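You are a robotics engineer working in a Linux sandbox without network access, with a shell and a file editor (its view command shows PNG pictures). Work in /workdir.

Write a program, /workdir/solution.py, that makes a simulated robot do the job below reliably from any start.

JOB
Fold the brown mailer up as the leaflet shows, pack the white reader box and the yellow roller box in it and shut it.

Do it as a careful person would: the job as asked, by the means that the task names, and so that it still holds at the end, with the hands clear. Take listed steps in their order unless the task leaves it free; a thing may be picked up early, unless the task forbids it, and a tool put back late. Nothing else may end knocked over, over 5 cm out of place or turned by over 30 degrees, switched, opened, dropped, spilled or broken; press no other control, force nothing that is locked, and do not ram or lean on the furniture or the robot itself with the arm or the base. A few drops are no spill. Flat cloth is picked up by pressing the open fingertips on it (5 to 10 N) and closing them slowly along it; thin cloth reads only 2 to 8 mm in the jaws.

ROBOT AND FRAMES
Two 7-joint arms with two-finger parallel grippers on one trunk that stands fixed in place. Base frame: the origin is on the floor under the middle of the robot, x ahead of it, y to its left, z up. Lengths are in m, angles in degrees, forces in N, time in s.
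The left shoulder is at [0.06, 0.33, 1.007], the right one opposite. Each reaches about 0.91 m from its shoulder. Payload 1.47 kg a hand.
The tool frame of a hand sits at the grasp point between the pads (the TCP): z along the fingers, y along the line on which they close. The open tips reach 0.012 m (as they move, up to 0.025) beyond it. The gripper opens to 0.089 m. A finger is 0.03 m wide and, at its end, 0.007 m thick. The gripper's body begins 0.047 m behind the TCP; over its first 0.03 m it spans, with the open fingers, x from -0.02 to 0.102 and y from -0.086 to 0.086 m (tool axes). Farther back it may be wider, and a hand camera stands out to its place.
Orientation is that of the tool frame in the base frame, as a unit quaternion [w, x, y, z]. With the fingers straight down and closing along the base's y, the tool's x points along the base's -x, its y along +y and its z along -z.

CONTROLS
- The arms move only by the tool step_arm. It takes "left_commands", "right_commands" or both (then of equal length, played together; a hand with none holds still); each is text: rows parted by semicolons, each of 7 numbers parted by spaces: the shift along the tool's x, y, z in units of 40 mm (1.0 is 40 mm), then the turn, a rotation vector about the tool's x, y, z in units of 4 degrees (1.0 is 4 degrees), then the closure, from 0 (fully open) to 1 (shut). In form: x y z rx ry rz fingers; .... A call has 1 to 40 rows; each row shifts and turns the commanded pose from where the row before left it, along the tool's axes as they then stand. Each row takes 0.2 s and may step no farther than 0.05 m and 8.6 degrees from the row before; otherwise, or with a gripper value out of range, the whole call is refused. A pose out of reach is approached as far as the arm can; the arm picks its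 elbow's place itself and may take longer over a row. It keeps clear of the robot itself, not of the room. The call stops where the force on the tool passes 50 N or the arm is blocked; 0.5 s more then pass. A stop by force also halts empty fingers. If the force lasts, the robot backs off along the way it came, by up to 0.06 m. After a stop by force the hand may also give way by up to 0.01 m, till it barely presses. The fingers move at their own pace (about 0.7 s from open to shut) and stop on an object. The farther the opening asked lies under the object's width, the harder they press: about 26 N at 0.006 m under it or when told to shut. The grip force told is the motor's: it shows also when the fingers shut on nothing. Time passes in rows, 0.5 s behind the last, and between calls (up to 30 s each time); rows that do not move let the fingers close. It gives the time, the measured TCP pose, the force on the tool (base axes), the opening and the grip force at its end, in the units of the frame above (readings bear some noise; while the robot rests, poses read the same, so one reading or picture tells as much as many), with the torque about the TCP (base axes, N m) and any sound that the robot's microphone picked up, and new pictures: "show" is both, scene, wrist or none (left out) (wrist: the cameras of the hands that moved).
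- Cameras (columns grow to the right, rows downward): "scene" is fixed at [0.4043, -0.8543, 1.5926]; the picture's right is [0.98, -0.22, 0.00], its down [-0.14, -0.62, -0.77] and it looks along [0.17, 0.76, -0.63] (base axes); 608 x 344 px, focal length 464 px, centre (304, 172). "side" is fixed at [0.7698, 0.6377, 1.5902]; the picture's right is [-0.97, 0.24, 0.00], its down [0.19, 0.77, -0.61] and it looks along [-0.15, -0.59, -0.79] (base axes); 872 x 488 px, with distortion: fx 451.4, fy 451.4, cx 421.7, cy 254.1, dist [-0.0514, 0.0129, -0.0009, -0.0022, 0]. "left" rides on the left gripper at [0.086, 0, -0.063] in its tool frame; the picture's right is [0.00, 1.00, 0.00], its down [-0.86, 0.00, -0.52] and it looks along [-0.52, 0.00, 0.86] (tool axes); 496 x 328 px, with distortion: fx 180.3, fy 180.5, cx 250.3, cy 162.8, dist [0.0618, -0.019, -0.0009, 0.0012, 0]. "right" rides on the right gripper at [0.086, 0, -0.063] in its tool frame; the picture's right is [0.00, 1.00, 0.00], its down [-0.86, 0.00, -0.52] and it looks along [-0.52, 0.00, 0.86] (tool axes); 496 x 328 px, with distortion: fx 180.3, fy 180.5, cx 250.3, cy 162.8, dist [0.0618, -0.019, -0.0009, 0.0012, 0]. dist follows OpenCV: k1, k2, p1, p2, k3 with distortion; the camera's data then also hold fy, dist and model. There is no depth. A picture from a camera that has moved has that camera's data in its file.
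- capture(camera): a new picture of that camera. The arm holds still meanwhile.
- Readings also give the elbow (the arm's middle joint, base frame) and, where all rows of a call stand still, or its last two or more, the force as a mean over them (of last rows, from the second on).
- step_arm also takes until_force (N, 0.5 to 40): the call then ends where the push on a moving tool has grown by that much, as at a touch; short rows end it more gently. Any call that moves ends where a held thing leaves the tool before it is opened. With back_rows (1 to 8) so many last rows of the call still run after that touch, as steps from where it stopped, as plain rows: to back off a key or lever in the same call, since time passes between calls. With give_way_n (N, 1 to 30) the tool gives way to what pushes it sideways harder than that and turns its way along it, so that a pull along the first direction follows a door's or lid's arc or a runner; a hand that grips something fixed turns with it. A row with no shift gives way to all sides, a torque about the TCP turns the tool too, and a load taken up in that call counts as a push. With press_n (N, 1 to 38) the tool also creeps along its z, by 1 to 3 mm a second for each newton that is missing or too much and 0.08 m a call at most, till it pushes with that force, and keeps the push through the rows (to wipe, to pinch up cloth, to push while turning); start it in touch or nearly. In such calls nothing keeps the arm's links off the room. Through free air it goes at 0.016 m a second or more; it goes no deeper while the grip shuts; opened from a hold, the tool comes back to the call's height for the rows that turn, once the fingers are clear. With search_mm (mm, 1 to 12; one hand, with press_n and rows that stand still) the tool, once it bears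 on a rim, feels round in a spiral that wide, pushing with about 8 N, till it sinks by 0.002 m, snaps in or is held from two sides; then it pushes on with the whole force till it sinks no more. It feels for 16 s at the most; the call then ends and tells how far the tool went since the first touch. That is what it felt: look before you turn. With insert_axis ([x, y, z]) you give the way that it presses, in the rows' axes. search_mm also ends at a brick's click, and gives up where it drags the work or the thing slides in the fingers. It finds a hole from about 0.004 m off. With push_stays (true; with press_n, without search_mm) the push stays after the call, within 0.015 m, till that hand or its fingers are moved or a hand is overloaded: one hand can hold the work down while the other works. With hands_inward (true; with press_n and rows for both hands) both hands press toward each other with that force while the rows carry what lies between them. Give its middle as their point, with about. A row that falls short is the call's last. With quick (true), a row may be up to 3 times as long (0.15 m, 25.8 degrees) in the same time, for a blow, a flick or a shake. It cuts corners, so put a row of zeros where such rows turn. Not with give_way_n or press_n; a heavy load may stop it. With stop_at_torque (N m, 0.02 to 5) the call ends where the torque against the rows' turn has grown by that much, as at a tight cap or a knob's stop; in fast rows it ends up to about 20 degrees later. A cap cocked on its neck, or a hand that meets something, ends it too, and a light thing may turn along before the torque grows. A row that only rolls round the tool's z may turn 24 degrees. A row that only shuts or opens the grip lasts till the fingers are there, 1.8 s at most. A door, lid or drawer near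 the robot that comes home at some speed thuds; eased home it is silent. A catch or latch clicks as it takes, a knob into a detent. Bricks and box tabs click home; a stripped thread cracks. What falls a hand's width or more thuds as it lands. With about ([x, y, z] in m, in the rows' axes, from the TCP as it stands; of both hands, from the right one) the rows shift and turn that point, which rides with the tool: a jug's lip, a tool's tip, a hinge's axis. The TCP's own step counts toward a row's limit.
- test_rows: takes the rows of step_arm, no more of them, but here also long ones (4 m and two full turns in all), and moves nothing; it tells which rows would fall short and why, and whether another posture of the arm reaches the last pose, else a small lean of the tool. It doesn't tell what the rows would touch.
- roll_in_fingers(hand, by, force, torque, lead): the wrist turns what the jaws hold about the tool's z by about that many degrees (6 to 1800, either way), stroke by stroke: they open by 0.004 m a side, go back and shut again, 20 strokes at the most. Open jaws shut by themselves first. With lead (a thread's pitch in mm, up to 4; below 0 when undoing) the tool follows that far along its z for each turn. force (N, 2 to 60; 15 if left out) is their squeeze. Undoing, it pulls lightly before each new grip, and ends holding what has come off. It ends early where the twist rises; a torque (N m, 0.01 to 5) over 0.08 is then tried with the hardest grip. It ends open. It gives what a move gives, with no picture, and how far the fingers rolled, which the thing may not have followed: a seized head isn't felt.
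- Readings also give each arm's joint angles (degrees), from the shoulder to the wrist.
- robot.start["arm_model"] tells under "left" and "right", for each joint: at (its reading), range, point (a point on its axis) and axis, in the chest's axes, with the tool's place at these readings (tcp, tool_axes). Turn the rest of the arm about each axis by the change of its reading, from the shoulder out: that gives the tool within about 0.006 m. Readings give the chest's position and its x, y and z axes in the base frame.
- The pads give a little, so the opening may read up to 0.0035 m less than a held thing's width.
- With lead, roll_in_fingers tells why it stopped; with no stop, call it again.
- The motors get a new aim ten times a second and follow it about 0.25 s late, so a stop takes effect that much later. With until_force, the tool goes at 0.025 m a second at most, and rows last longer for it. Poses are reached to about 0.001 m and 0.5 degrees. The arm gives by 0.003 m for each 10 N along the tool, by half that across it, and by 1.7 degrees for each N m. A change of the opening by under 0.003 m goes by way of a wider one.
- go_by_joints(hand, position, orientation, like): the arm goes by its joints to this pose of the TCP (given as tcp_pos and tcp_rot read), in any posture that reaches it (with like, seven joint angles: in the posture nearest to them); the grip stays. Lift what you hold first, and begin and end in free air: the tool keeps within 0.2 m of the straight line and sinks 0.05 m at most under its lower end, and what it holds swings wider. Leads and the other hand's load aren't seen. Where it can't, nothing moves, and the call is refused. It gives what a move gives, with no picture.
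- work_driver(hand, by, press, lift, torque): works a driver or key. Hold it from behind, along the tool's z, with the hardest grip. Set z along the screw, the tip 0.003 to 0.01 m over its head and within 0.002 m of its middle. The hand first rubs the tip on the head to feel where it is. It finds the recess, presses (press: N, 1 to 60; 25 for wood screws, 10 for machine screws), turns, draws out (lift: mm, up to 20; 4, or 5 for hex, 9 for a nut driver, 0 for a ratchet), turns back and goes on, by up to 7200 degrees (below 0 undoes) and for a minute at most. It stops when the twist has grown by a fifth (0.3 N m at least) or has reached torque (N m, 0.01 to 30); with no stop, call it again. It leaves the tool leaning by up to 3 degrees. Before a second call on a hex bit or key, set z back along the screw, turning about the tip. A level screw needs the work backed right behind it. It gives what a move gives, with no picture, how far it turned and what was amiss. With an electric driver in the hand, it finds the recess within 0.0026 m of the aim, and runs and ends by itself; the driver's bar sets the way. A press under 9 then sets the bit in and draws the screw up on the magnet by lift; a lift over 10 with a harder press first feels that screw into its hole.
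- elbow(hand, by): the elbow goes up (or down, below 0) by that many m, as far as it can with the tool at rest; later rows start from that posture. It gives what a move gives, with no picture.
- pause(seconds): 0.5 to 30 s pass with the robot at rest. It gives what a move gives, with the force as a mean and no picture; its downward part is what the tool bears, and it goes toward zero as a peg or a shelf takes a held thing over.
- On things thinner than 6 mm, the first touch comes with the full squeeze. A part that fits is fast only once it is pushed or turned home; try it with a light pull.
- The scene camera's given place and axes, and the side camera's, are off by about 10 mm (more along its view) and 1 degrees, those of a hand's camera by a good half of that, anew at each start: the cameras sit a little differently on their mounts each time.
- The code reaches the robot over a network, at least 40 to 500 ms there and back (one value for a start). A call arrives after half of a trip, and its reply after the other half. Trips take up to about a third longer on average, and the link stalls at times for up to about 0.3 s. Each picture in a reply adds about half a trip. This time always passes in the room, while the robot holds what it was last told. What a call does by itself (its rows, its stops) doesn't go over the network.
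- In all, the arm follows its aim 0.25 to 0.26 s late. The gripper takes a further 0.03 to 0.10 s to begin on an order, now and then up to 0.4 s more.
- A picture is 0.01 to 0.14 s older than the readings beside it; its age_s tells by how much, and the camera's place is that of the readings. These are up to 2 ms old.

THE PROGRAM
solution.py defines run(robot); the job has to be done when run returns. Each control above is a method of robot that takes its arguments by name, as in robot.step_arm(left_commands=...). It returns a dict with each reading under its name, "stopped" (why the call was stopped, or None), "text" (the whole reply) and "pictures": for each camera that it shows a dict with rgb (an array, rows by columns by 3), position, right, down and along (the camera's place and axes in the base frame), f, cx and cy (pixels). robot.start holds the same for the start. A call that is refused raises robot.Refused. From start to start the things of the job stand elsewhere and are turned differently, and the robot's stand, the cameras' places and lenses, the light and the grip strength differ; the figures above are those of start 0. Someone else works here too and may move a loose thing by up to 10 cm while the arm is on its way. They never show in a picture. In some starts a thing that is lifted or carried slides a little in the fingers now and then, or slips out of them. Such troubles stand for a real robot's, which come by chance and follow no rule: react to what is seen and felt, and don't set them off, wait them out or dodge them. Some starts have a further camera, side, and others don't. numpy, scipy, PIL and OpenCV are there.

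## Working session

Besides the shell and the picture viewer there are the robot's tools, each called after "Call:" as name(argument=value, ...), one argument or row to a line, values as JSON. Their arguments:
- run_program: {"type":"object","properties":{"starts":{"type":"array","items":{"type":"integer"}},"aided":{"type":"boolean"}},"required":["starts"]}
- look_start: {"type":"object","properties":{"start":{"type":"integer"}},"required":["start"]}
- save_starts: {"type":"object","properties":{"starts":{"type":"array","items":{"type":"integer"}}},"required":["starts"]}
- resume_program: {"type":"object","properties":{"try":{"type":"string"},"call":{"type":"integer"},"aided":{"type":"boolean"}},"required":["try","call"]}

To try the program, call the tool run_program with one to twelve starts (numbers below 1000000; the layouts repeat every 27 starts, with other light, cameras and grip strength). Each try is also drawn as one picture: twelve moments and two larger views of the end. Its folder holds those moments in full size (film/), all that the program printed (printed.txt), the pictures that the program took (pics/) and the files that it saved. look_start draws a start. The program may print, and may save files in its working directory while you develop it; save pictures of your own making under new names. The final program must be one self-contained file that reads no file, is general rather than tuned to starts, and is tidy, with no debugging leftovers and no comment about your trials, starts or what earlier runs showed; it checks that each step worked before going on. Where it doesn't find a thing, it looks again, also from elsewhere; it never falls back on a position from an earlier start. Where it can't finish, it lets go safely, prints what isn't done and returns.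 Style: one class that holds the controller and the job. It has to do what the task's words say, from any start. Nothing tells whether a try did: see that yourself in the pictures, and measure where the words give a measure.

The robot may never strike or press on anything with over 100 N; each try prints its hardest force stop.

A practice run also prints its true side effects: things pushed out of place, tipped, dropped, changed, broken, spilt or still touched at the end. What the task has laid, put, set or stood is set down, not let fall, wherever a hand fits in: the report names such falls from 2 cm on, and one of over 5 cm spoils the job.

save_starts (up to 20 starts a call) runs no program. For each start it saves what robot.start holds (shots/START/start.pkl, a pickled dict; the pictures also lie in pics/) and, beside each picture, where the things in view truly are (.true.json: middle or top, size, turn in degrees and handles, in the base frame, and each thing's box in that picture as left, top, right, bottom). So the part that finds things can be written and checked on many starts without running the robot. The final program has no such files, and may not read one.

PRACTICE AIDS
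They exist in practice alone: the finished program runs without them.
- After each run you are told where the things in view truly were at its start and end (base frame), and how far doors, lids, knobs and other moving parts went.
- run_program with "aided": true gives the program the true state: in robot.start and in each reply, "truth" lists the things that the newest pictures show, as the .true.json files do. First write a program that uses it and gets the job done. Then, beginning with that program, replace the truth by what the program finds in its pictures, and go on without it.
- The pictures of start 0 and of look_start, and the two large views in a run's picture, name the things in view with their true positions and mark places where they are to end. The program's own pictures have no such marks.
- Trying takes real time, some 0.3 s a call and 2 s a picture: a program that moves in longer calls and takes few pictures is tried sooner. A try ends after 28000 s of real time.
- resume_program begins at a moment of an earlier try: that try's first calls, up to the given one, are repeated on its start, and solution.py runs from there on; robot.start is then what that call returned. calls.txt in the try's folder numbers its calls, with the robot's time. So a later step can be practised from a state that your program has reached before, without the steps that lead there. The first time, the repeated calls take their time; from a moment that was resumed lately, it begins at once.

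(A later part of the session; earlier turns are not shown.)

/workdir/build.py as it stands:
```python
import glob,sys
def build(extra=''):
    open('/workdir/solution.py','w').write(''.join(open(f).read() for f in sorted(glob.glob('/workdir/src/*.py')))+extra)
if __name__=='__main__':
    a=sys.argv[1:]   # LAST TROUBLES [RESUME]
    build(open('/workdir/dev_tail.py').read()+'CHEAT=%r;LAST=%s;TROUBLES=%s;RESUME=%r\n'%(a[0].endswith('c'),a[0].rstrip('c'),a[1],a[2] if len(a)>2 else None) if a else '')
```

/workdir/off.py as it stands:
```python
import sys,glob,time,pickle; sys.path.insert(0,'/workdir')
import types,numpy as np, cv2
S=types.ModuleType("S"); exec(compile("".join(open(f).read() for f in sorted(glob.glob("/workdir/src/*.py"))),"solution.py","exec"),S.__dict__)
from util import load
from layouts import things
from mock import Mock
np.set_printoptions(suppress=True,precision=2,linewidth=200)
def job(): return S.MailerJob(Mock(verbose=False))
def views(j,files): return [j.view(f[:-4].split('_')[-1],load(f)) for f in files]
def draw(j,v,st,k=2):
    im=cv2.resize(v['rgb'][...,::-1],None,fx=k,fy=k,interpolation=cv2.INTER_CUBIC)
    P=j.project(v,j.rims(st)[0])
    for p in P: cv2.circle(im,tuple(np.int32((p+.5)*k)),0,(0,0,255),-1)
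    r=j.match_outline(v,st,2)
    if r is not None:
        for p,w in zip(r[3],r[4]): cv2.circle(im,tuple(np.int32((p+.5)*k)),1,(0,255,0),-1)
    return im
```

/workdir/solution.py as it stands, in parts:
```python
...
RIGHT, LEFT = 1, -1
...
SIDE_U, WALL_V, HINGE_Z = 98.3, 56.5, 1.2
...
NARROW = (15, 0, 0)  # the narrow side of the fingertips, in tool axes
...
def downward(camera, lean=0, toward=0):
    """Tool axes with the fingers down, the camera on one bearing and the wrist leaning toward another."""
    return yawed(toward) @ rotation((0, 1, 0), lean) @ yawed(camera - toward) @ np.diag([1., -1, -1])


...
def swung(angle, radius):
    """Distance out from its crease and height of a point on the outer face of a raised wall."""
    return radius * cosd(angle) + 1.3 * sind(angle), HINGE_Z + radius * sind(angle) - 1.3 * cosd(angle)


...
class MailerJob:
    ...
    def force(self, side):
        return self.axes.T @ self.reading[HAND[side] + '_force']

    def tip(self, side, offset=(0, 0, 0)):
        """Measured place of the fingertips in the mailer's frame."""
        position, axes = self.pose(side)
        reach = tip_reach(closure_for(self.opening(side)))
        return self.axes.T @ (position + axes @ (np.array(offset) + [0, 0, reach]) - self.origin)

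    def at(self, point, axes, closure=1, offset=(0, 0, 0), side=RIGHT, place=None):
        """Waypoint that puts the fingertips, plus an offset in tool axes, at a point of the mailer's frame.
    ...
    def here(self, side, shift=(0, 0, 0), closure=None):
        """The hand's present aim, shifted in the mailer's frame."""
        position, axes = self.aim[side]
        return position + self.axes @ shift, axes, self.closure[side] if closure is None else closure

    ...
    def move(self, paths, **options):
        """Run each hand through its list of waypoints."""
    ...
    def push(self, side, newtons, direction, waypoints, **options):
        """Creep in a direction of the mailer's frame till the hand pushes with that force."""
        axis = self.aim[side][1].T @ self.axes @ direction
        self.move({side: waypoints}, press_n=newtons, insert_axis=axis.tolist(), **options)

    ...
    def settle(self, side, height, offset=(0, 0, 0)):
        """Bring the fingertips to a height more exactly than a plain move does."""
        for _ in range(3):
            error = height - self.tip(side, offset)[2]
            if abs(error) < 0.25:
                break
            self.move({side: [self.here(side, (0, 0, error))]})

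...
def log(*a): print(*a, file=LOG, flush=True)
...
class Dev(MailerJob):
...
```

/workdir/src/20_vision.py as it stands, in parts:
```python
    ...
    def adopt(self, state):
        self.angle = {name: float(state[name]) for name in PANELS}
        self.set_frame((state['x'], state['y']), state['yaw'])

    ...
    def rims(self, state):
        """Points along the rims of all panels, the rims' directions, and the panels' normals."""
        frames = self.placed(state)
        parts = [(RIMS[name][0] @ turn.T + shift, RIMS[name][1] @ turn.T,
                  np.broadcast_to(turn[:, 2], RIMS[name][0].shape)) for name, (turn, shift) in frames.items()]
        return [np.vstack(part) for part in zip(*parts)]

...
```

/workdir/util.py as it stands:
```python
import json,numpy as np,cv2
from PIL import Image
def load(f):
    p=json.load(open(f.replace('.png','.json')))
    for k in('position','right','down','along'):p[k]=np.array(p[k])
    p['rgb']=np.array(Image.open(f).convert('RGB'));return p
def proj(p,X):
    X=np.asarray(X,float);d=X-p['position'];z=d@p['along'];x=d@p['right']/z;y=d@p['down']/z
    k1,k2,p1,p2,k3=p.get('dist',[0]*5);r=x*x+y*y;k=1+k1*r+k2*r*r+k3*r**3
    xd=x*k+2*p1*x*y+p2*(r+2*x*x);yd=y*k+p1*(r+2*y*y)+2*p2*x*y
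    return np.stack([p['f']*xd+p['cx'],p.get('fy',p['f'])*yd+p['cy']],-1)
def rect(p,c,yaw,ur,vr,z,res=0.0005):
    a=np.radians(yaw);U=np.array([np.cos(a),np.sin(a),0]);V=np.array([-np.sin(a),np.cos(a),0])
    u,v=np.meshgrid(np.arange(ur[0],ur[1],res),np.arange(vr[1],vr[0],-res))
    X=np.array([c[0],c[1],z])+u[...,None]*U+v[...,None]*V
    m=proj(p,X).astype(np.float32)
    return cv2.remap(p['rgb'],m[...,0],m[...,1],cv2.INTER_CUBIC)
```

```bash
cd /workdir && cat > exp1.py <<'EOF'
def lift(s):
    def at_edge(out, z): return s.at((35, -WALL_V - out, z), downward(90, 1, 90), 1, NARROW)
    def rep(tag): log('  EXP', tag, s.tip(RIGHT, NARROW), s.force(RIGHT), 'L', s.force(LEFT), 'fw %.1f' % s.robot.T['brown mailer front wall']['now'])
    s.move({RIGHT: [at_edge(out, z) for out, z in ((74, 60), (72, 15))]})
    for v in 'SABCDABCDABCD':
        s.move({RIGHT: [at_edge(out, z) for out, z in ((72, 15), (69, 6), (66, 1.2))]})
        s.settle(RIGHT, 0.4, NARROW)
        N = dict(S=12, A=12, B=12, C=16, D=16)[v]
        s.push(RIGHT, N, (0, 1, 0), [s.here(RIGHT)] * 7); rep(v + ' pushed')
        r = -WALL_V - s.tip(RIGHT, NARROW)[1]
        if v == 'S':
            for k in range(9):
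                s.move({RIGHT: [s.here(RIGHT, (0, 0, 1.2))]}); rep('S%d' % k)
        elif v == 'A':
            s.move({RIGHT: [at_edge(*swung(a, r - 6)) for a in (4, 8, 11)]})
        elif v == 'C':
            s.move({RIGHT: [s.here(RIGHT, (0, 0.25 * k, 2 * k)) for k in range(1, 8)]})
        else:
            s.push(RIGHT, N, (0, 1, 0), [s.here(RIGHT, (0, 0, 2 * k)) for k in range(1, 8)])
        rep(v + ' lifted')
        s.move({RIGHT: [at_edge(62, 5), at_edge(70, 8)]})
    raise Quit
Dev.lift_front_edge = lift
EOF
python build.py 1 0 && cat exp1.py >> solution.py; grep -n "call\|clock" runs/044_start13/calls.txt | head -3; sed -n 28,42p runs/044_start13/calls.txt | cut -c1-80
```

```text
28 65.5 s go_by_joints
29 67.6 s step_arm
30 67.8 s capture
31 68.3 s capture
32 70.8 s step_arm
33 73.2 s step_arm
34 73.4 s capture
35 73.8 s capture
36 76.0 s step_arm
37 77.0 s step_arm
38 77.9 s step_arm
39 78.8 s step_arm
40 81.0 s step_arm
41 84.5 s step_arm
42 85.5 s step_arm
```

Call:
run_program(
  starts=[13,20],
  aided=true,
)

```text
start 13: the program ran to its end; ended at 185 s after 117 calls; force stops 0; side effects: spares is still touched; picture: runs/045_start13/film.png
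truly, at the start (base frame, m): brown mailer middle [0.469, 0.032, 0.742], turned -121.0 degrees; white reader box middle [0.608, -0.239, 0.749], turned 18.0 degrees; brown mailer inside top [0.473, 0.03, 0.743], turned -121.0 degrees; yellow roller box middle [0.616, 0.311, 0.749], turned 131.0 degrees; cover sheet middle [0.51, 0.57, 0.776], turned 0.0 degrees; sheet rest middle [0.51, 0.57, 0.757], turned 0.0 degrees; short divider middle [0.35, 0.87, 0.756], turned -90.0 degrees; short divider middle [0.38, 0.87, 0.756], turned -90.0 degrees; short divider middle [0.41, 0.87, 0.756], turned -90.0 degrees; divider rack middle [0.395, 0.87, 0.746], turned -90.0 degrees; green display box middle [0.394, -0.383, 0.749], turned -77.0 degrees; blue battery middle [0.538, -0.371, 0.749], turned -103.0 degrees; spare printer module middle [0.503, 0.299, 0.756], turned -77.0 degrees
truly, at the end (base frame, m): brown mailer middle [0.446, -0.045, 0.741], turned -92.0 degrees; white reader box middle [0.608, -0.239, 0.749], turned 18.0 degrees; brown mailer inside top [0.45, -0.045, 0.743], turned -92.0 degrees; yellow roller box middle [0.616, 0.311, 0.749], turned 131.0 degrees; brown mailer back wall middle [0.534, -0.048, 0.741], turned to 0.0 degrees (shut 90.0, open 0.0); brown mailer front wall middle [0.36, -0.042, 0.742], turned to -0.0 degrees (shut 90.0, open 0.0); brown mailer right front ear middle [0.357, -0.162, 0.742], turned to 0.2 degrees (shut 90.0, open 0.0); brown mailer left outer wall middle [0.451, 0.084, 0.742], turned to 0.1 degrees (shut 90.0, open 0.0); brown mailer left back ear middle [0.536, 0.072, 0.742], turned to 0.1 degrees (shut 90.0, open 0.0); brown mailer right outer wall middle [0.442, -0.174, 0.742], turned to 0.3 degrees (shut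 90.0, open 0.0); brown mailer lid middle [0.619, -0.051, 0.742], turned to -0.0 degrees (shut 90.0, open 0.0); brown mailer left wall top middle [0.452, 0.118, 0.742], turned to -0.0 degrees (shut 90.0, open 0.0); brown mailer right back ear middle [0.528, -0.167, 0.742], turned to 0.1 degrees (shut 90.0, open 0.0); brown mailer left front ear middle [0.365, 0.078, 0.742], turned to 0.0 degrees (shut 90.0, open 0.0); brown mailer left lid wing middle [0.623, 0.059, 0.742], turned to 0.1 degrees (shut 90.0, open 0.0); brown mailer right wall top middle [0.441, -0.207, 0.742], turned to 0.0 degrees (shut 90.0, open 0.0)
truly, parts that move: brown mailer right back ear turns from 90 (shut) to 0 (open) degrees: -0 at the start, -0 to 0.1 on the way, 0.1 at the end; brown mailer right lid wing turns from 90 (shut) to 0 (open) degrees: -0 at the start, -0 to -0 on the way, 0 at the end; brown mailer right wall top turns from 90 (shut) to 0 (open) degrees: -0 at the start, -0 to -0 on the way, 0 at the end; brown mailer right inner wall turns from 90 (shut) to 0 (open) degrees: -0 at the start, -0 to -0 on the way, 0 at the end; brown mailer right outer wall turns from 90 (shut) to 0 (open) degrees: 0 at the start, 0 to 0.4 on the way, 0.3 at the end; brown mailer back wall turns from 90 (shut) to 0 (open) degrees: 0 at the start, 0 to 0 on the way, 0 at the end; brown mailer left front ear turns from 90 (shut) to 0 (open) degrees: -0 at the start, -0 to -0 on the way, 0 at the end; brown mailer left outer wall turns from 90 (shut) to 0 (open) degrees: 0 at the start, 0 to 0.1 on the way, 0.1 at the end
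quit at 184.7

start 20: the program ran to its end; ended at 161 s after 115 calls; force stops 0; side effects: spares is still touched; picture: runs/045_start20/film.png
truly, at the start (base frame, m): brown mailer middle [0.485, -0.08, 0.742], turned -26.0 degrees; white reader box middle [0.587, -0.321, 0.749], turned 26.0 degrees; brown mailer inside top [0.487, -0.077, 0.743], turned -26.0 degrees; yellow roller box middle [0.63, 0.359, 0.749], turned -174.0 degrees; brown mailer left lid wing middle [0.463, 0.123, 0.742], turned to -0.0 degrees (shut 90.0, open 0.0); spare printer module middle [0.521, 0.285, 0.756], turned -96.0 degrees; brown mailer left back ear middle [0.415, 0.05, 0.742], turned to -0.0 degrees (shut 90.0, open 0.0); red keypad box middle [0.302, 0.241, 0.749], turned -97.0 degrees; brown mailer lid middle [0.561, 0.074, 0.742], turned to -0.0 degrees (shut 90.0, open 0.0); brown mailer tuck flap middle [0.597, 0.148, 0.741], turned to 0.0 degrees (shut 90.0, open 0.0); brown mailer back wall middle [0.524, -0.002, 0.742], turned to 0.0 degrees (shut 90.0, open 0.0); brown mailer left wall top middle [0.339, -0.008, 0.742], turned to -0.0 degrees (shut 90.0, open 0.0); brown mailer left inner wall middle [0.309, 0.007, 0.742], turned to -0.0 degrees (shut 90.0, open 0.0); brown mailer left outer wall middle [0.369, -0.023, 0.742], turned to 0.0 degrees (shut 90.0, open 0.0); brown mailer right lid wing middle [0.66, 0.027, 0.742], turned to -0.0 degrees (shut 90.0, open 0.0); brown mailer left front ear middle [0.34, -0.104, 0.742], turned to -0.0 degrees (shut 90.0, open 0.0)
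truly, at the end (base frame, m): brown mailer middle [0.417, 0.021, 0.741], turned -85.0 degrees; white reader box middle [0.587, -0.321, 0.749], turned 26.0 degrees; brown mailer inside top [0.421, 0.021, 0.743], turned -85.0 degrees; yellow roller box middle [0.63, 0.359, 0.749], turned -174.0 degrees; brown mailer back wall middle [0.504, 0.029, 0.742], turned to 0.1 degrees (shut 90.0, open 0.0); brown mailer front wall middle [0.331, 0.013, 0.742], turned to -0.0 degrees (shut 90.0, open 0.0); brown mailer right front ear middle [0.343, -0.107, 0.742], turned to 0.2 degrees (shut 90.0, open 0.0); brown mailer left outer wall middle [0.405, 0.149, 0.742], turned to 0.4 degrees (shut 90.0, open 0.0); brown mailer left back ear middle [0.492, 0.148, 0.742], turned to 0.2 degrees (shut 90.0, open 0.0); brown mailer lid middle [0.589, 0.037, 0.742], turned to -0.1 degrees (shut 90.0, open 0.0); brown mailer right outer wall middle [0.429, -0.108, 0.742], turned to 0.1 degrees (shut 90.0, open 0.0); brown mailer right back ear middle [0.514, -0.091, 0.742], turned to 0.1 degrees (shut 90.0, open 0.0); brown mailer left wall top middle [0.402, 0.183, 0.742], turned to 0.0 degrees (shut 90.0, open 0.0); brown mailer left front ear middle [0.321, 0.132, 0.742], turned to 0.3 degrees (shut 90.0, open 0.0); brown mailer left lid wing middle [0.58, 0.146, 0.742], turned to 0.4 degrees (shut 90.0, open 0.0); brown mailer right wall top middle [0.432, -0.141, 0.742], turned to -0.0 degrees (shut 90.0, open 0.0)
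truly, parts that move: brown mailer left lid wing turns from 90 (shut) to 0 (open) degrees: -0 at the start, -0 to 0.4 on the way, 0.4 at the end; brown mailer left back ear turns from 90 (shut) to 0 (open) degrees: -0 at the start, -0 to 0.2 on the way, 0.2 at the end; brown mailer lid turns from 90 (shut) to 0 (open) degrees: -0 at the start, -0.1 to -0 on the way, -0.1 at the end; brown mailer tuck flap turns from 90 (shut) to 0 (open) degrees: 0 at the start, 0 to 0 on the way, 0 at the end; brown mailer back wall turns from 90 (shut) to 0 (open) degrees: 0 at the start, 0 to 0.1 on the way, 0.1 at the end; brown mailer left wall top turns from 90 (shut) to 0 (open) degrees: -0 at the start, -0 to 0.1 on the way, 0 at the end; brown mailer left inner wall turns from 90 (shut) to 0 (open) degrees: -0 at the start, -0 to -0 on the way, 0 at the end; brown mailer left outer wall turns from 90 (shut) to 0 (open) degrees: 0 at the start, 0 to 0.5 on the way, 0.4 at the end
quit at 160.8
```

```bash
cd /workdir; for s in 13 20; do grep EXP runs/045_start$s/log.txt | awk 'NR<=11 || /lifted/' | sed 's/  */ /g' | cut -c5-100; done
```

```text
 S pushed [ 34. -116. -0.1] [ -0.2 -12. 6.3] L [-1.8 1.9 29.3] fw -0.0
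 S0 [ 33.9 -116. -0.1] [ -1. -10.9 2.7] L [-0.9 1. 29.7] fw 0.0
 S1 [ 34. -116. -0.1] [ -2.5 -12.2 0.9] L [-1.3 0.7 29.5] fw 0.0
 S2 [ 34.3 -115.8 1.9] [ -2.9 -10. -1. ] L [-0.3 2.5 29.7] fw 1.7
 S3 [ 34.3 -115.7 2.6] [-2.9 -9.2 -1.1] L [-0.8 1.4 28. ] fw 2.4
 S4 [ 34.5 -115.3 3.9] [-3. -7.6 -0.5] L [-1.4 0.4 28. ] fw 3.6
 S5 [ 34.4 -115.6 5.2] [-2.2 -8.6 -1.8] L [-1. 0.7 28.5] fw 4.6
 S6 [ 34.5 -115.1 6.4] [-1.9 -7.9 -1.8] L [-1.4 0.5 29.4] fw 6.1
 S7 [ 34.6 -115. 7.5] [-1.8 -8. -1.1] L [-0.9 0.7 29.1] fw 7.0
 S8 [ 34.8 -114.8 8.2] [-0.5 -7.5 -1.5] L [-1.6 1.4 29.4] fw 7.6
 S lifted [ 34.8 -114.8 8.2] [-0.5 -7.5 -1.5] L [-1.6 1.4 29.4] fw 7.6
 A lifted [ 35.5 -113.9 9. ] [ -1.6 -11.7 -1.8] L [-0.2 1.3 27.8] fw 8.4
 B lifted [ 35. -113.4 11.4] [ -1.8 -10.8 -0.9] L [-1. 1.5 28. ] fw 10.6
 C lifted [ 36.1 -112.7 10. ] [ -1.7 -12.9 -1.4] L [-1. 2.6 30.2] fw 9.3
 D lifted [ 35.2 -111.7 11.3] [ -2.2 -14.2 -0.2] L [-0.5 2.8 29.3] fw 10.5
 A lifted [ 34.9 -112.2 8.6] [ -2.6 -11.6 -1.5] L [-1. 2.3 28.4] fw 7.8
 B lifted [ 34.6 -111.7 11.5] [ -2.9 -10.2 -1.6] L [-0.9 2.1 29.6] fw 10.5
 C lifted [ 34.7 -111.7 10.2] [ -1.4 -13.5 -0.8] L [-0.1 2.7 29.2] fw 9.5
 D lifted [ 35.9 -110.7 11.1] [ -2.3 -12.3 -0.3] L [-0.4 3.5 27.9] fw 10.4
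 A lifted [ 34.5 -111. 8.5] [ -2.7 -11.8 -1.7] L [-0.5 3.8 28.6] fw 7.7
 B lifted [ 35.1 -110.6 11.9] [-2.8 -9.9 -0.9] L [-0.4 3.2 28.6] fw 11.0
 C lifted [ 35.2 -110.5 10.5] [ -1.7 -15.4 -0.7] L [-1.2 3.8 29.2] fw 9.8
 D lifted [ 36.1 -110.3 11. ] [ -2.4 -14. -0.4] L [-1.4 3.5 28.8] fw 10.0
 S pushed [ 35.6 -116.7 -0. ] [ -0.3 -11.3 4.7] L [-1.7 -1.1 29.6] fw -0.0
 S0 [ 35.7 -116.8 -0. ] [ -0.1 -11. 3.3] L [-2.5 -0.9 28.5] fw -0.0
 S1 [ 35.7 -116.7 -0. ] [ 0.4 -10. 1.3] L [-1.4 -1.3 29.4] fw -0.0
 S2 [ 35.7 -116.9 1.5] [-1.6 -9.6 -0.7] L [-1.5 -0.5 28.8] fw 1.2
 S3 [ 35.8 -116.7 2.6] [-1.3 -9.4 0. ] L [-1.3 -0.7 29.5] fw 2.2
 S4 [ 35.7 -116.4 3.4] [-0.8 -9.9 -0.5] L [-2.2 -0.2 29.2] fw 3.0
 S5 [ 36.1 -116.6 5.2] [-0.3 -9. -1.8] L [-1.4 -0.6 29.7] fw 4.5
 S6 [ 36.1 -116.4 5.8] [-0.3 -8.7 -1.9] L [-0.8 -0.2 28.8] fw 5.2
 S7 [ 35.9 -116. 6.9] [-0.1 -8.6 -1.3] L [-1.2 -0.8 29.7] fw 6.4
 S8 [ 36.1 -115.8 8.9] [-1.3 -7.5 -1.4] L [-0.5 -1.1 28.3] fw 8.2
 S lifted [ 36.1 -115.8 8.9] [-1.3 -7.5 -1.4] L [-0.5 -1.1 28.3] fw 8.2
 A lifted [ 34.8 -114.9 9.3] [ -1.8 -10.2 -0.2] L [-1.3 -0. 28.6] fw 8.8
 B lifted [ 34.4 -114.5 10.1] [ -2.7 -10.4 -1.7] L [-1. -0.7 29.3] fw 9.3
 C lifted [ 36.2 -114. 10.6] [ -1.6 -13.5 -1.2] L [-0.6 0.4 28.3] fw 9.9
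 D lifted [ 36.4 -113.4 9.7] [ -0.4 -12.4 -1.7] L [-0.5 1.2 29. ] fw 9.1
 A lifted [ 34.6 -113.5 9.8] [-4.2 -9.8 -1.5] L [-0. 1.1 29.1] fw 9.1
 B lifted [ 35.5 -113.2 10.9] [ -1.4 -10.9 -0.5] L [-0.2 1.3 30.1] fw 10.2
 C lifted [ 34.7 -113.2 10.2] [ -2.2 -13.3 -0.9] L [ 0. 1.8 29. ] fw 9.5
 D lifted [ 34.1 -112.5 10.4] [ -2.6 -13.3 -0.5] L [ 0. 3.1 28.6] fw 9.9
 A lifted [ 33.7 -112.6 8.7] [ -2.8 -12.3 0. ] L [-0.2 2.5 28.9] fw 7.9
 B lifted [ 34.1 -112.3 11.1] [ -2.7 -10.5 -1.7] L [-0.2 3. 27.7] fw 10.4
 C lifted [ 36. -111.9 9.9] [ -1.7 -13.5 -1.2] L [-0.4 3.6 27.9] fw 9.3
 D lifted [ 34.5 -111.4 10.8] [ -2.1 -13.1 0.3] L [-1. 0.4 30.5] fw 10.2
```

```bash
cd /workdir && grep -h "pushed" runs/045_start*/log.txt | awk '{print $2,$0}' | sed 's/  */ /g' | cut -d'[' -f2 | cut -d']' -f1 | awk '{printf "%s ",$3}'; cat > exp1.py <<'EOF'
def lift(s):
    def at_edge(out, z): return s.at((35, -WALL_V - out, z), downward(90, 1, 90), 1, NARROW)
    def rep(): return '%s %s fw %.1f' % (s.tip(RIGHT, NARROW)[1:], s.force(RIGHT), s.robot.T['brown mailer front wall']['now'])
    s.move({RIGHT: [at_edge(out, z) for out, z in ((74, 60), (72, 15))]})
    back = 0
    for h in (0.8, 1.6, 2.2, 1.2, 0.4):
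      for v in 'AC':
        s.move({RIGHT: [at_edge(out - back, z) for out, z in ((72, 15), (69, 6), (66, 2.5))]})
        s.settle(RIGHT, h, NARROW)
        s.push(RIGHT, dict(A=12, C=15)[v], (0, 1, 0), [s.here(RIGHT)] * 7); a = rep()
        r = -WALL_V - s.tip(RIGHT, NARROW)[1]; back = 59.7 - r
        if v == 'A':
            s.move({RIGHT: [at_edge(*swung(a, r - 6 + a / 35)) for a in (4, 8, 12, 16, 12, 8)]})
        else:
            s.move({RIGHT: [s.here(RIGHT, (0, 0.25 * k, 2 * k)) for k in (*range(1, 9), 7, 6)]})
        log('  EXP', v, h, a, '->', rep())
        s.move({RIGHT: [at_edge(62, 5), at_edge(70, 8)]})
    raise Quit
Dev.lift_front_edge = lift
EOF
python build.py 1 0 && cat exp1.py >> solution.py
```

```text
-0.1 0.1 0.2 0.2 0.1 0.3 0.1 0.1 0.1 0.5 -0.1 0.2 0.2 -0. 0.3 0.1 0.3 0.1 0.1 -0. 0.2 0.3 0.3 0.2 0.1 0.1 
```

Call:
run_program(
  starts=[13],
  aided=true,
)

```text
start 13: the program ran to its end; ended at 167 s after 95 calls; force stops 0; side effects: spares is still touched; picture: runs/046_start13/film.png
truly, at the start (base frame, m): brown mailer middle [0.469, 0.032, 0.742], turned -121.0 degrees; white reader box middle [0.608, -0.239, 0.749], turned 18.0 degrees; brown mailer inside top [0.473, 0.03, 0.743], turned -121.0 degrees; yellow roller box middle [0.616, 0.311, 0.749], turned 131.0 degrees; cover sheet middle [0.51, 0.57, 0.776], turned 0.0 degrees; sheet rest middle [0.51, 0.57, 0.757], turned 0.0 degrees; short divider middle [0.35, 0.87, 0.756], turned -90.0 degrees; short divider middle [0.38, 0.87, 0.756], turned -90.0 degrees; short divider middle [0.41, 0.87, 0.756], turned -90.0 degrees; divider rack middle [0.395, 0.87, 0.746], turned -90.0 degrees; green display box middle [0.394, -0.383, 0.749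], turned -77.0 degrees; blue battery middle [0.538, -0.371, 0.749], turned -103.0 degrees; spare printer module middle [0.503, 0.299, 0.756], turned -77.0 degrees
truly, at the end (base frame, m): brown mailer middle [0.448, -0.044, 0.741], turned -93.0 degrees; white reader box middle [0.608, -0.239, 0.749], turned 18.0 degrees; brown mailer inside top [0.452, -0.044, 0.743], turned -93.0 degrees; yellow roller box middle [0.616, 0.311, 0.749], turned 131.0 degrees; brown mailer back wall middle [0.535, -0.049, 0.742], turned to 0.1 degrees (shut 90.0, open 0.0); brown mailer front wall middle [0.361, -0.039, 0.742], turned to 0.3 degrees (shut 90.0, open 0.0); brown mailer right front ear middle [0.356, -0.159, 0.742], turned to 0.3 degrees (shut 90.0, open 0.0); brown mailer left outer wall middle [0.455, 0.085, 0.742], turned to 0.1 degrees (shut 90.0, open 0.0); brown mailer left back ear middle [0.54, 0.071, 0.742], turned to 0.0 degrees (shut 90.0, open 0.0); brown mailer right outer wall middle [0.441, -0.173, 0.742], turned to 0.4 degrees (shut 90.0, open 0.0); brown mailer right back ear middle [0.527, -0.168, 0.742], turned to 0.0 degrees (shut 90.0, open 0.0); brown mailer lid middle [0.62, -0.053, 0.742], turned to -0.1 degrees (shut 90.0, open 0.0); brown mailer left wall top middle [0.457, 0.119, 0.742], turned to -0.0 degrees (shut 90.0, open 0.0); brown mailer left front ear middle [0.369, 0.08, 0.742], turned to 0.1 degrees (shut 90.0, open 0.0); brown mailer left lid wing middle [0.627, 0.056, 0.742], turned to -0.0 degrees (shut 90.0, open 0.0); brown mailer right wall top middle [0.439, -0.207, 0.742], turned to 0.0 degrees (shut 90.0, open 0.0)
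truly, parts that move: brown mailer right back ear turns from 90 (shut) to 0 (open) degrees: -0 at the start, -0 to -0 on the way, 0 at the end; brown mailer right lid wing turns from 90 (shut) to 0 (open) degrees: -0 at the start, -0 to 0.2 on the way, 0.2 at the end; brown mailer right wall top turns from 90 (shut) to 0 (open) degrees: -0 at the start, -0 to 0.1 on the way, 0 at the end; brown mailer right inner wall turns from 90 (shut) to 0 (open) degrees: -0 at the start, -0 to -0 on the way, 0 at the end; brown mailer right outer wall turns from 90 (shut) to 0 (open) degrees: 0 at the start, 0 to 0.4 on the way, 0.4 at the end; brown mailer back wall turns from 90 (shut) to 0 (open) degrees: 0 at the start, 0 to 0.1 on the way, 0.1 at the end; brown mailer left front ear turns from 90 (shut) to 0 (open) degrees: -0 at the start, -0 to 0.1 on the way, 0.1 at the end; brown mailer left outer wall turns from 90 (shut) to 0 (open) degrees: 0 at the start, 0 to 0.1 on the way, 0.1 at the end
quit at 166.8
```

```bash
cd /workdir; grep EXP runs/046_start13/log.txt | sed 's/  */ /g' | cut -c5-130
```

```text
 A 0.8 [-116.2 0.6] [ -0.3 -11.7 4.8] fw -0.0 -> [-115.5 6.3] [ -0.3 -12. 0.3] fw 5.4
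 C 0.8 [-115.7 0.1] [ -1.5 -14.5 3. ] fw -0.0 -> [-114. 10.8] [ -0.7 -11.5 -0.6] fw 10.2
 A 1.6 [-115.2 0.6] [ -0.5 -12. 2.9] fw -0.0 -> [-114.2 7.7] [ -2.1 -11. -0.3] fw 6.5
 C 1.6 [-114.5 0.9] [ 0.4 -15.8 7.3] fw -0.0 -> [-113.6 10.8] [ 0.5 -11.2 0.1] fw 9.2
 A 2.2 [-114.6 1.8] [ -0.3 -12. 4.5] fw -0.0 -> [-114. 7.2] [ -2.4 -11.2 -1. ] fw 5.1
 C 2.2 [-114.3 0.8] [ -0.4 -14.2 3.8] fw -0.0 -> [-113. 10.5] [ -1.1 -12.9 0. ] fw 9.2
 A 1.2 [-114. 0.5] [ 0.8 -12.8 5. ] fw -0.0 -> [-113.4 7.7] [ -2.3 -10.2 -0.3] fw 6.9
 C 1.2 [-113.8 0.9] [ -1.6 -14.3 5.1] fw -0.0 -> [-112.8 10.5] [ -3.3 -14.5 -0.1] fw 9.0
 A 0.4 [-113.7 0.2] [ -0. -13.1 4.2] fw -0.0 -> [-113. 7.9] [-3. -9.4 -0.1] fw 7.3
 C 0.4 [-113.7 0.3] [ -0.2 -13.4 6.3] fw -0.0 -> [-112.9 8.9] [ -2.1 -13. 0.3] fw 8.2
```

```bash
cd /workdir && for s in 13 20 25 2; do grep -h "lift_front_edge:87[04]" runs/044_start$s/log.txt | sed 's/  */ /g; s/lift_front_edge//' | cut -c1-130; echo; done; sed -n 860,876p runs/044_start13/solution.py
```

```text
 81.0 :870 R [ 34.4 -130.9 0.8] 0 F[ -0.7 -12.3 4.4] L [-14.7 23.5 7.1] 89 F[-2.8 -2.3 29.5] 
 84.5 :874 R [ 35.6 -102.5 49.9] 0 F[-0.8 -0.2 -0.5] L [-14.9 24.3 7.2] 90 F[-2.8 -1.7 29.6] 
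 85.5 :874 R [ 34.5 -113.1 59. ] 0 F[ 0.8 -0.9 -0.3] L [-15. 24.3 7.2] 90 F[-2. -1.3 27.7] 
 123.1 :870 R [ 35. -130.9 0.3] 0 F[ 0.6 -11.8 6.3] L [-16.3 25.6 6.9] 89 F[-0.7 2.3 28.3] 
 126.7 :874 R [ 35.3 -102.5 49.4] 0 F[-0.8 -0.1 -0.3] L [-16.9 26.3 7.2] 90 F[-2.6 1.2 30.6] fw1
 127.7 :874 R [ 35.1 -112. 59.1] 0 F[-0.9 -0.9 0.9] L [-16.9 26.3 7.2] 90 F[-2.9 1.4 30.5] fw1
 166.7 :870 R [ 34.6 -131. 0.5] 0 F[ 0.4 -11.3 6.5] L [-15.3 24.2 7. ] 90 F[-0.3 2.3 29.9] 
 170.3 :874 R [ 35.6 -107.3 49. ] 0 F[ 0.2 -7.8 3.6] L [-15.3 24.7 6.9] 90 F[ 0.1 2.9 29.9] fw52
 171.2 :874 R [ 36.2 -111.2 62.3] 0 F[-1.1 -0.4 -0.4] L [-15.4 24.7 6.9] 90 F[ 0.2 3. 30.5] fw22

 73.0 :870 R [ 34.9 -132. 0.5] 0 F[ 2.5 -11.2 5.8] L [-15.1 23.5 7.2] 90 F[-0.1 0.2 29.4] 
 76.3 :874 R [ 36.1 -103.2 50.8] 0 F[-0.4 0.6 -0.8] L [-15. 23.8 7.2] 90 F[-0.6 -0.1 28.8] 
 77.1 :874 R [ 35.3 -111.8 58.1] 0 F[ 0.9 0. -0.2] L [-15. 23.8 7.2] 90 F[ 0.6 0.3 28.5] 
 109.0 :870 R [ 34.4 -132. 0.4] 0 F[ -0.7 -11.6 6.2] L [-14.8 24.6 7.1] 90 F[-0.5 -1.6 30.7] 
 112.3 :874 R [ 34.7 -102.3 50.6] 0 F[-0.5 0.1 0.3] L [-14.7 24.9 7.1] 90 F[-1.2 -1.2 31.1] 
 113.1 :874 R [ 35. -112.4 58.3] 0 F[0. 0.4 1.2] L [-14.7 24.9 7.1] 90 F[-1.2 -0.8 31. ] 
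 146.0 :870 R [ 35.6 -131.9 0.3] 0 F[ -0. -11.9 5.7] L [-15.7 24.2 7. ] 89 F[-1.5 1.5 28.8] 
 149.4 :874 R [ 35.7 -107.3 49.7] 0 F[ 2.6 -8.7 5.5] L [-15.6 24.6 7. ] 89 F[-0.9 2.7 29.4] fw53
 150.1 :874 R [ 35.6 -111.4 61.2] 0 F[-0.2 1.1 0.2] L [-15.6 24.6 7. ] 89 F[-1.4 1.5 28.9] fw22

 74.5 :870 R [ 35.1 -131.7 0.5] 0 F[ 1. -12.5 5.7] L [-16. 23.3 7.1] 89 F[-0.4 2.1 29.3] 
 78.1 :874 R [ 35.4 -102.5 50.5] 0 F[ 0. -0.1 -0.6] L [-15.9 23.6 7.1] 89 F[-0.9 1.3 29.4] fw17
 79.2 :874 R [ 34.8 -112.3 58.5] 0 F[1.1 0.6 1.2] L [-15.9 23.6 7.1] 89 F[-0.4 1.8 29.1] fw17

 58.1 :870 R [ 34.3 -131.1 0.1] 0 F[ 0.6 -12. 4.8] L [-15.8 24.2 7. ] 90 F[-0.8 2.3 28.5] 
 61.5 :874 R [ 34.7 -106.1 49.3] 0 F[-1.1 -7.5 2.8] L [-15.7 24.4 7. ] 90 F[ 0.5 2. 29.2] fw55
 62.3 :874 R [ 37.3 -110.2 61.4] 0 F[-0.2 -0.5 -0.3] L [-15.7 24.4 7. ] 90 F[-0.3 2.3 27.7] fw23


    # ---------------------------------------------------------------- front and back wall

    def lift_front_edge(self):
        """Push against the blank's front edge with the narrow side of the fingers, and lift it by friction."""
        def at_edge(out, z):
            return self.at((35, -WALL_V - out, z), downward(90, 1, 90), 1, NARROW)

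        self.move({RIGHT: [at_edge(out, z) for out, z in ((74, 60), (72, 15), (69, 6), (66, 1.2))]})
        self.settle(RIGHT, 0.4, NARROW)
        self.push(RIGHT, 12, (0, 1, 0), [self.here(RIGHT)] * 7)
        radius = -WALL_V - self.tip(RIGHT, NARROW)[1]
        if abs(radius - 60) > 7:
            raise RuntimeError('the finger missed the front edge')
        self.strokes(RIGHT, [at_edge(*swung(angle, min(radius, 61) - 6 + angle / 35)) for angle in range(4, 57, 4)],
                     [at_edge(*swung(56, 70))])
```

```bash
cd /workdir && python lg.py 044_start5 15 999 all | grep -v "survey\|release\|white" | cut -c1-150; python - <<'EOF'
from off import *
b,e,r,st,m=pickle.load(open('runs/044_start5/route.pkl','rb'))
j=job(); j.adopt(st)
im=cv2.cvtColor(np.uint8(255-b*160),cv2.COLOR_GRAY2BGR); im=cv2.resize(im,None,fx=3,fy=3,interpolation=0)
for k,(x,y,yaw) in enumerate(r):
    if k%8==0 or k==len(r)-1:
        P=j.rims(dict(st,x=x,y=y,yaw=yaw))[0]
        for p in P[::2]: cv2.circle(im,(int((p[1]+620)/5*3),int((p[0]-120)/5*3)),0,(255-k*3,0,k*3),-1)
cv2.imwrite('v/a.png',im[::-1,::-1]); print(r[::6].round())
EOF
```

```text
 BOX yellow roller box {'middle': ([656., 250., 749.]), 'yaw': 125, 'size': (78, 30, 18), 'score': (1.6641743)} [0.659, 0.252, 0.749] 127.0 
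 ROUTE 300.0 [505.4 69.7 131.8] [460. 70. 266.] 60 
 GRASP (-1, 125, 12, 0) 
31 pick_up:1219 R(-175 196 213)o0 L(27 -30 191)o0
33 pick_up:1220 L(226 -163 213)o0
35 pick_up:1222 L(32 -232 96)o88
 BOX yellow roller box {'middle': ([666., 242., 749.]), 'yaw': 125, 'size': (78, 30, 18), 'score': (1.7911375)} [0.659, 0.252, 0.749] 127.0 
40 pick_up:1231 L(20 -236 31)o49
42 pick_up:1232 L(20 -237 7)o49
43 pick_up:1234 L(19 -236 10)o30
44 pick_up:1235 L(19 -234 50)o29
46 set_aside:1271 L(45 -276 50)o22
 !! stopped in row 3 (left hand): the held thing left the tool; the commanded pose is now the measured one 
47 set_aside:1271 L(70 -318 51)o22
== TROUBLE RuntimeError('the yellow roller box has slipped from the fingers') 
 BOX yellow roller box {'middle': ([658., 252., 749.]), 'yaw': 125, 'size': (78, 30, 18), 'score': (1.6675035)} [0.659, 0.251, 0.749] 125.0 
 ROUTE 300.0 [505.4 69.7 131.8] [390. 10. 270.] 70 
88 slide:749 R(-160 135 160)o0 L(29 -30 189)o0
91 slide:749 L(159 135 160)o0
92 slide:750 R(-126 125 112)o0 L(128 125 107)o0
 LOOK slide:751 q0.95 err [0. 0.3] -0.1 at 505 70 131.9 tilt 0 
95 slide:754 R(-126 124 2)o0 L(129 124 0)o0
96 slide:756 R(-126 124 -0)o0 F0,1,3
102 slide:761 R(-106 -27 3)o0 F-1,2,4 L(52 150 3)o0 F1,-1,2
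104 slide:763 R(-141 -48 162)o0 L(69 191 161)o0
 LOOK slide:766 q0.97 err [-0.5 0.6] 0.3 at 491 136 157.3 tilt 0 
== TROUBLE RuntimeError('the blank did not follow the fingers') 
 BOX yellow roller box {'middle': ([656., 250., 749.]), 'yaw': 125, 'size': (78, 30, 18), 'score': (1.665633)} [0.659, 0.251, 0.749] 125.0 
 ROUTE 300.0 [491.4 136.5 157.4] [460. 70. 266.] 46 
 GRASP (-1, 125, 12, 0) 
145 pick_up:1219 R(-71 250 208)o0 L(-27 19 190)o0
148 pick_up:1220 L(133 -247 210)o0
151 pick_up:1222 L(-107 -165 96)o88
 BOX yellow roller box {'middle': ([666., 242., 749.]), 'yaw': 125, 'size': (78, 30, 18), 'score': (1.7983601)} [0.659, 0.251, 0.749] 125.0 
156 pick_up:1231 L(-119 -165 31)o48
158 pick_up:1232 L(-120 -166 9)o48
159 pick_up:1234 L(-120 -164 7)o30
161 pick_up:1235 L(-122 -164 47)o30
163 set_aside:1271 L(-48 -229 52)o22
 !! stopped in row 3 (left hand): the held thing left the tool; the commanded pose is now the measured one 
164 set_aside:1271 L(-50 -229 49)o22
== TROUBLE RuntimeError('the yellow roller box has slipped from the fingers') 
[[491. 137. 157.]
 [489. 130. 170.]
 [460. 130. 182.]
 [440. 130. 198.]
 [440. 108. 213.]
 [440.  91. 230.]
 [441.  80. 250.]
 [460.  77. 265.]]
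```

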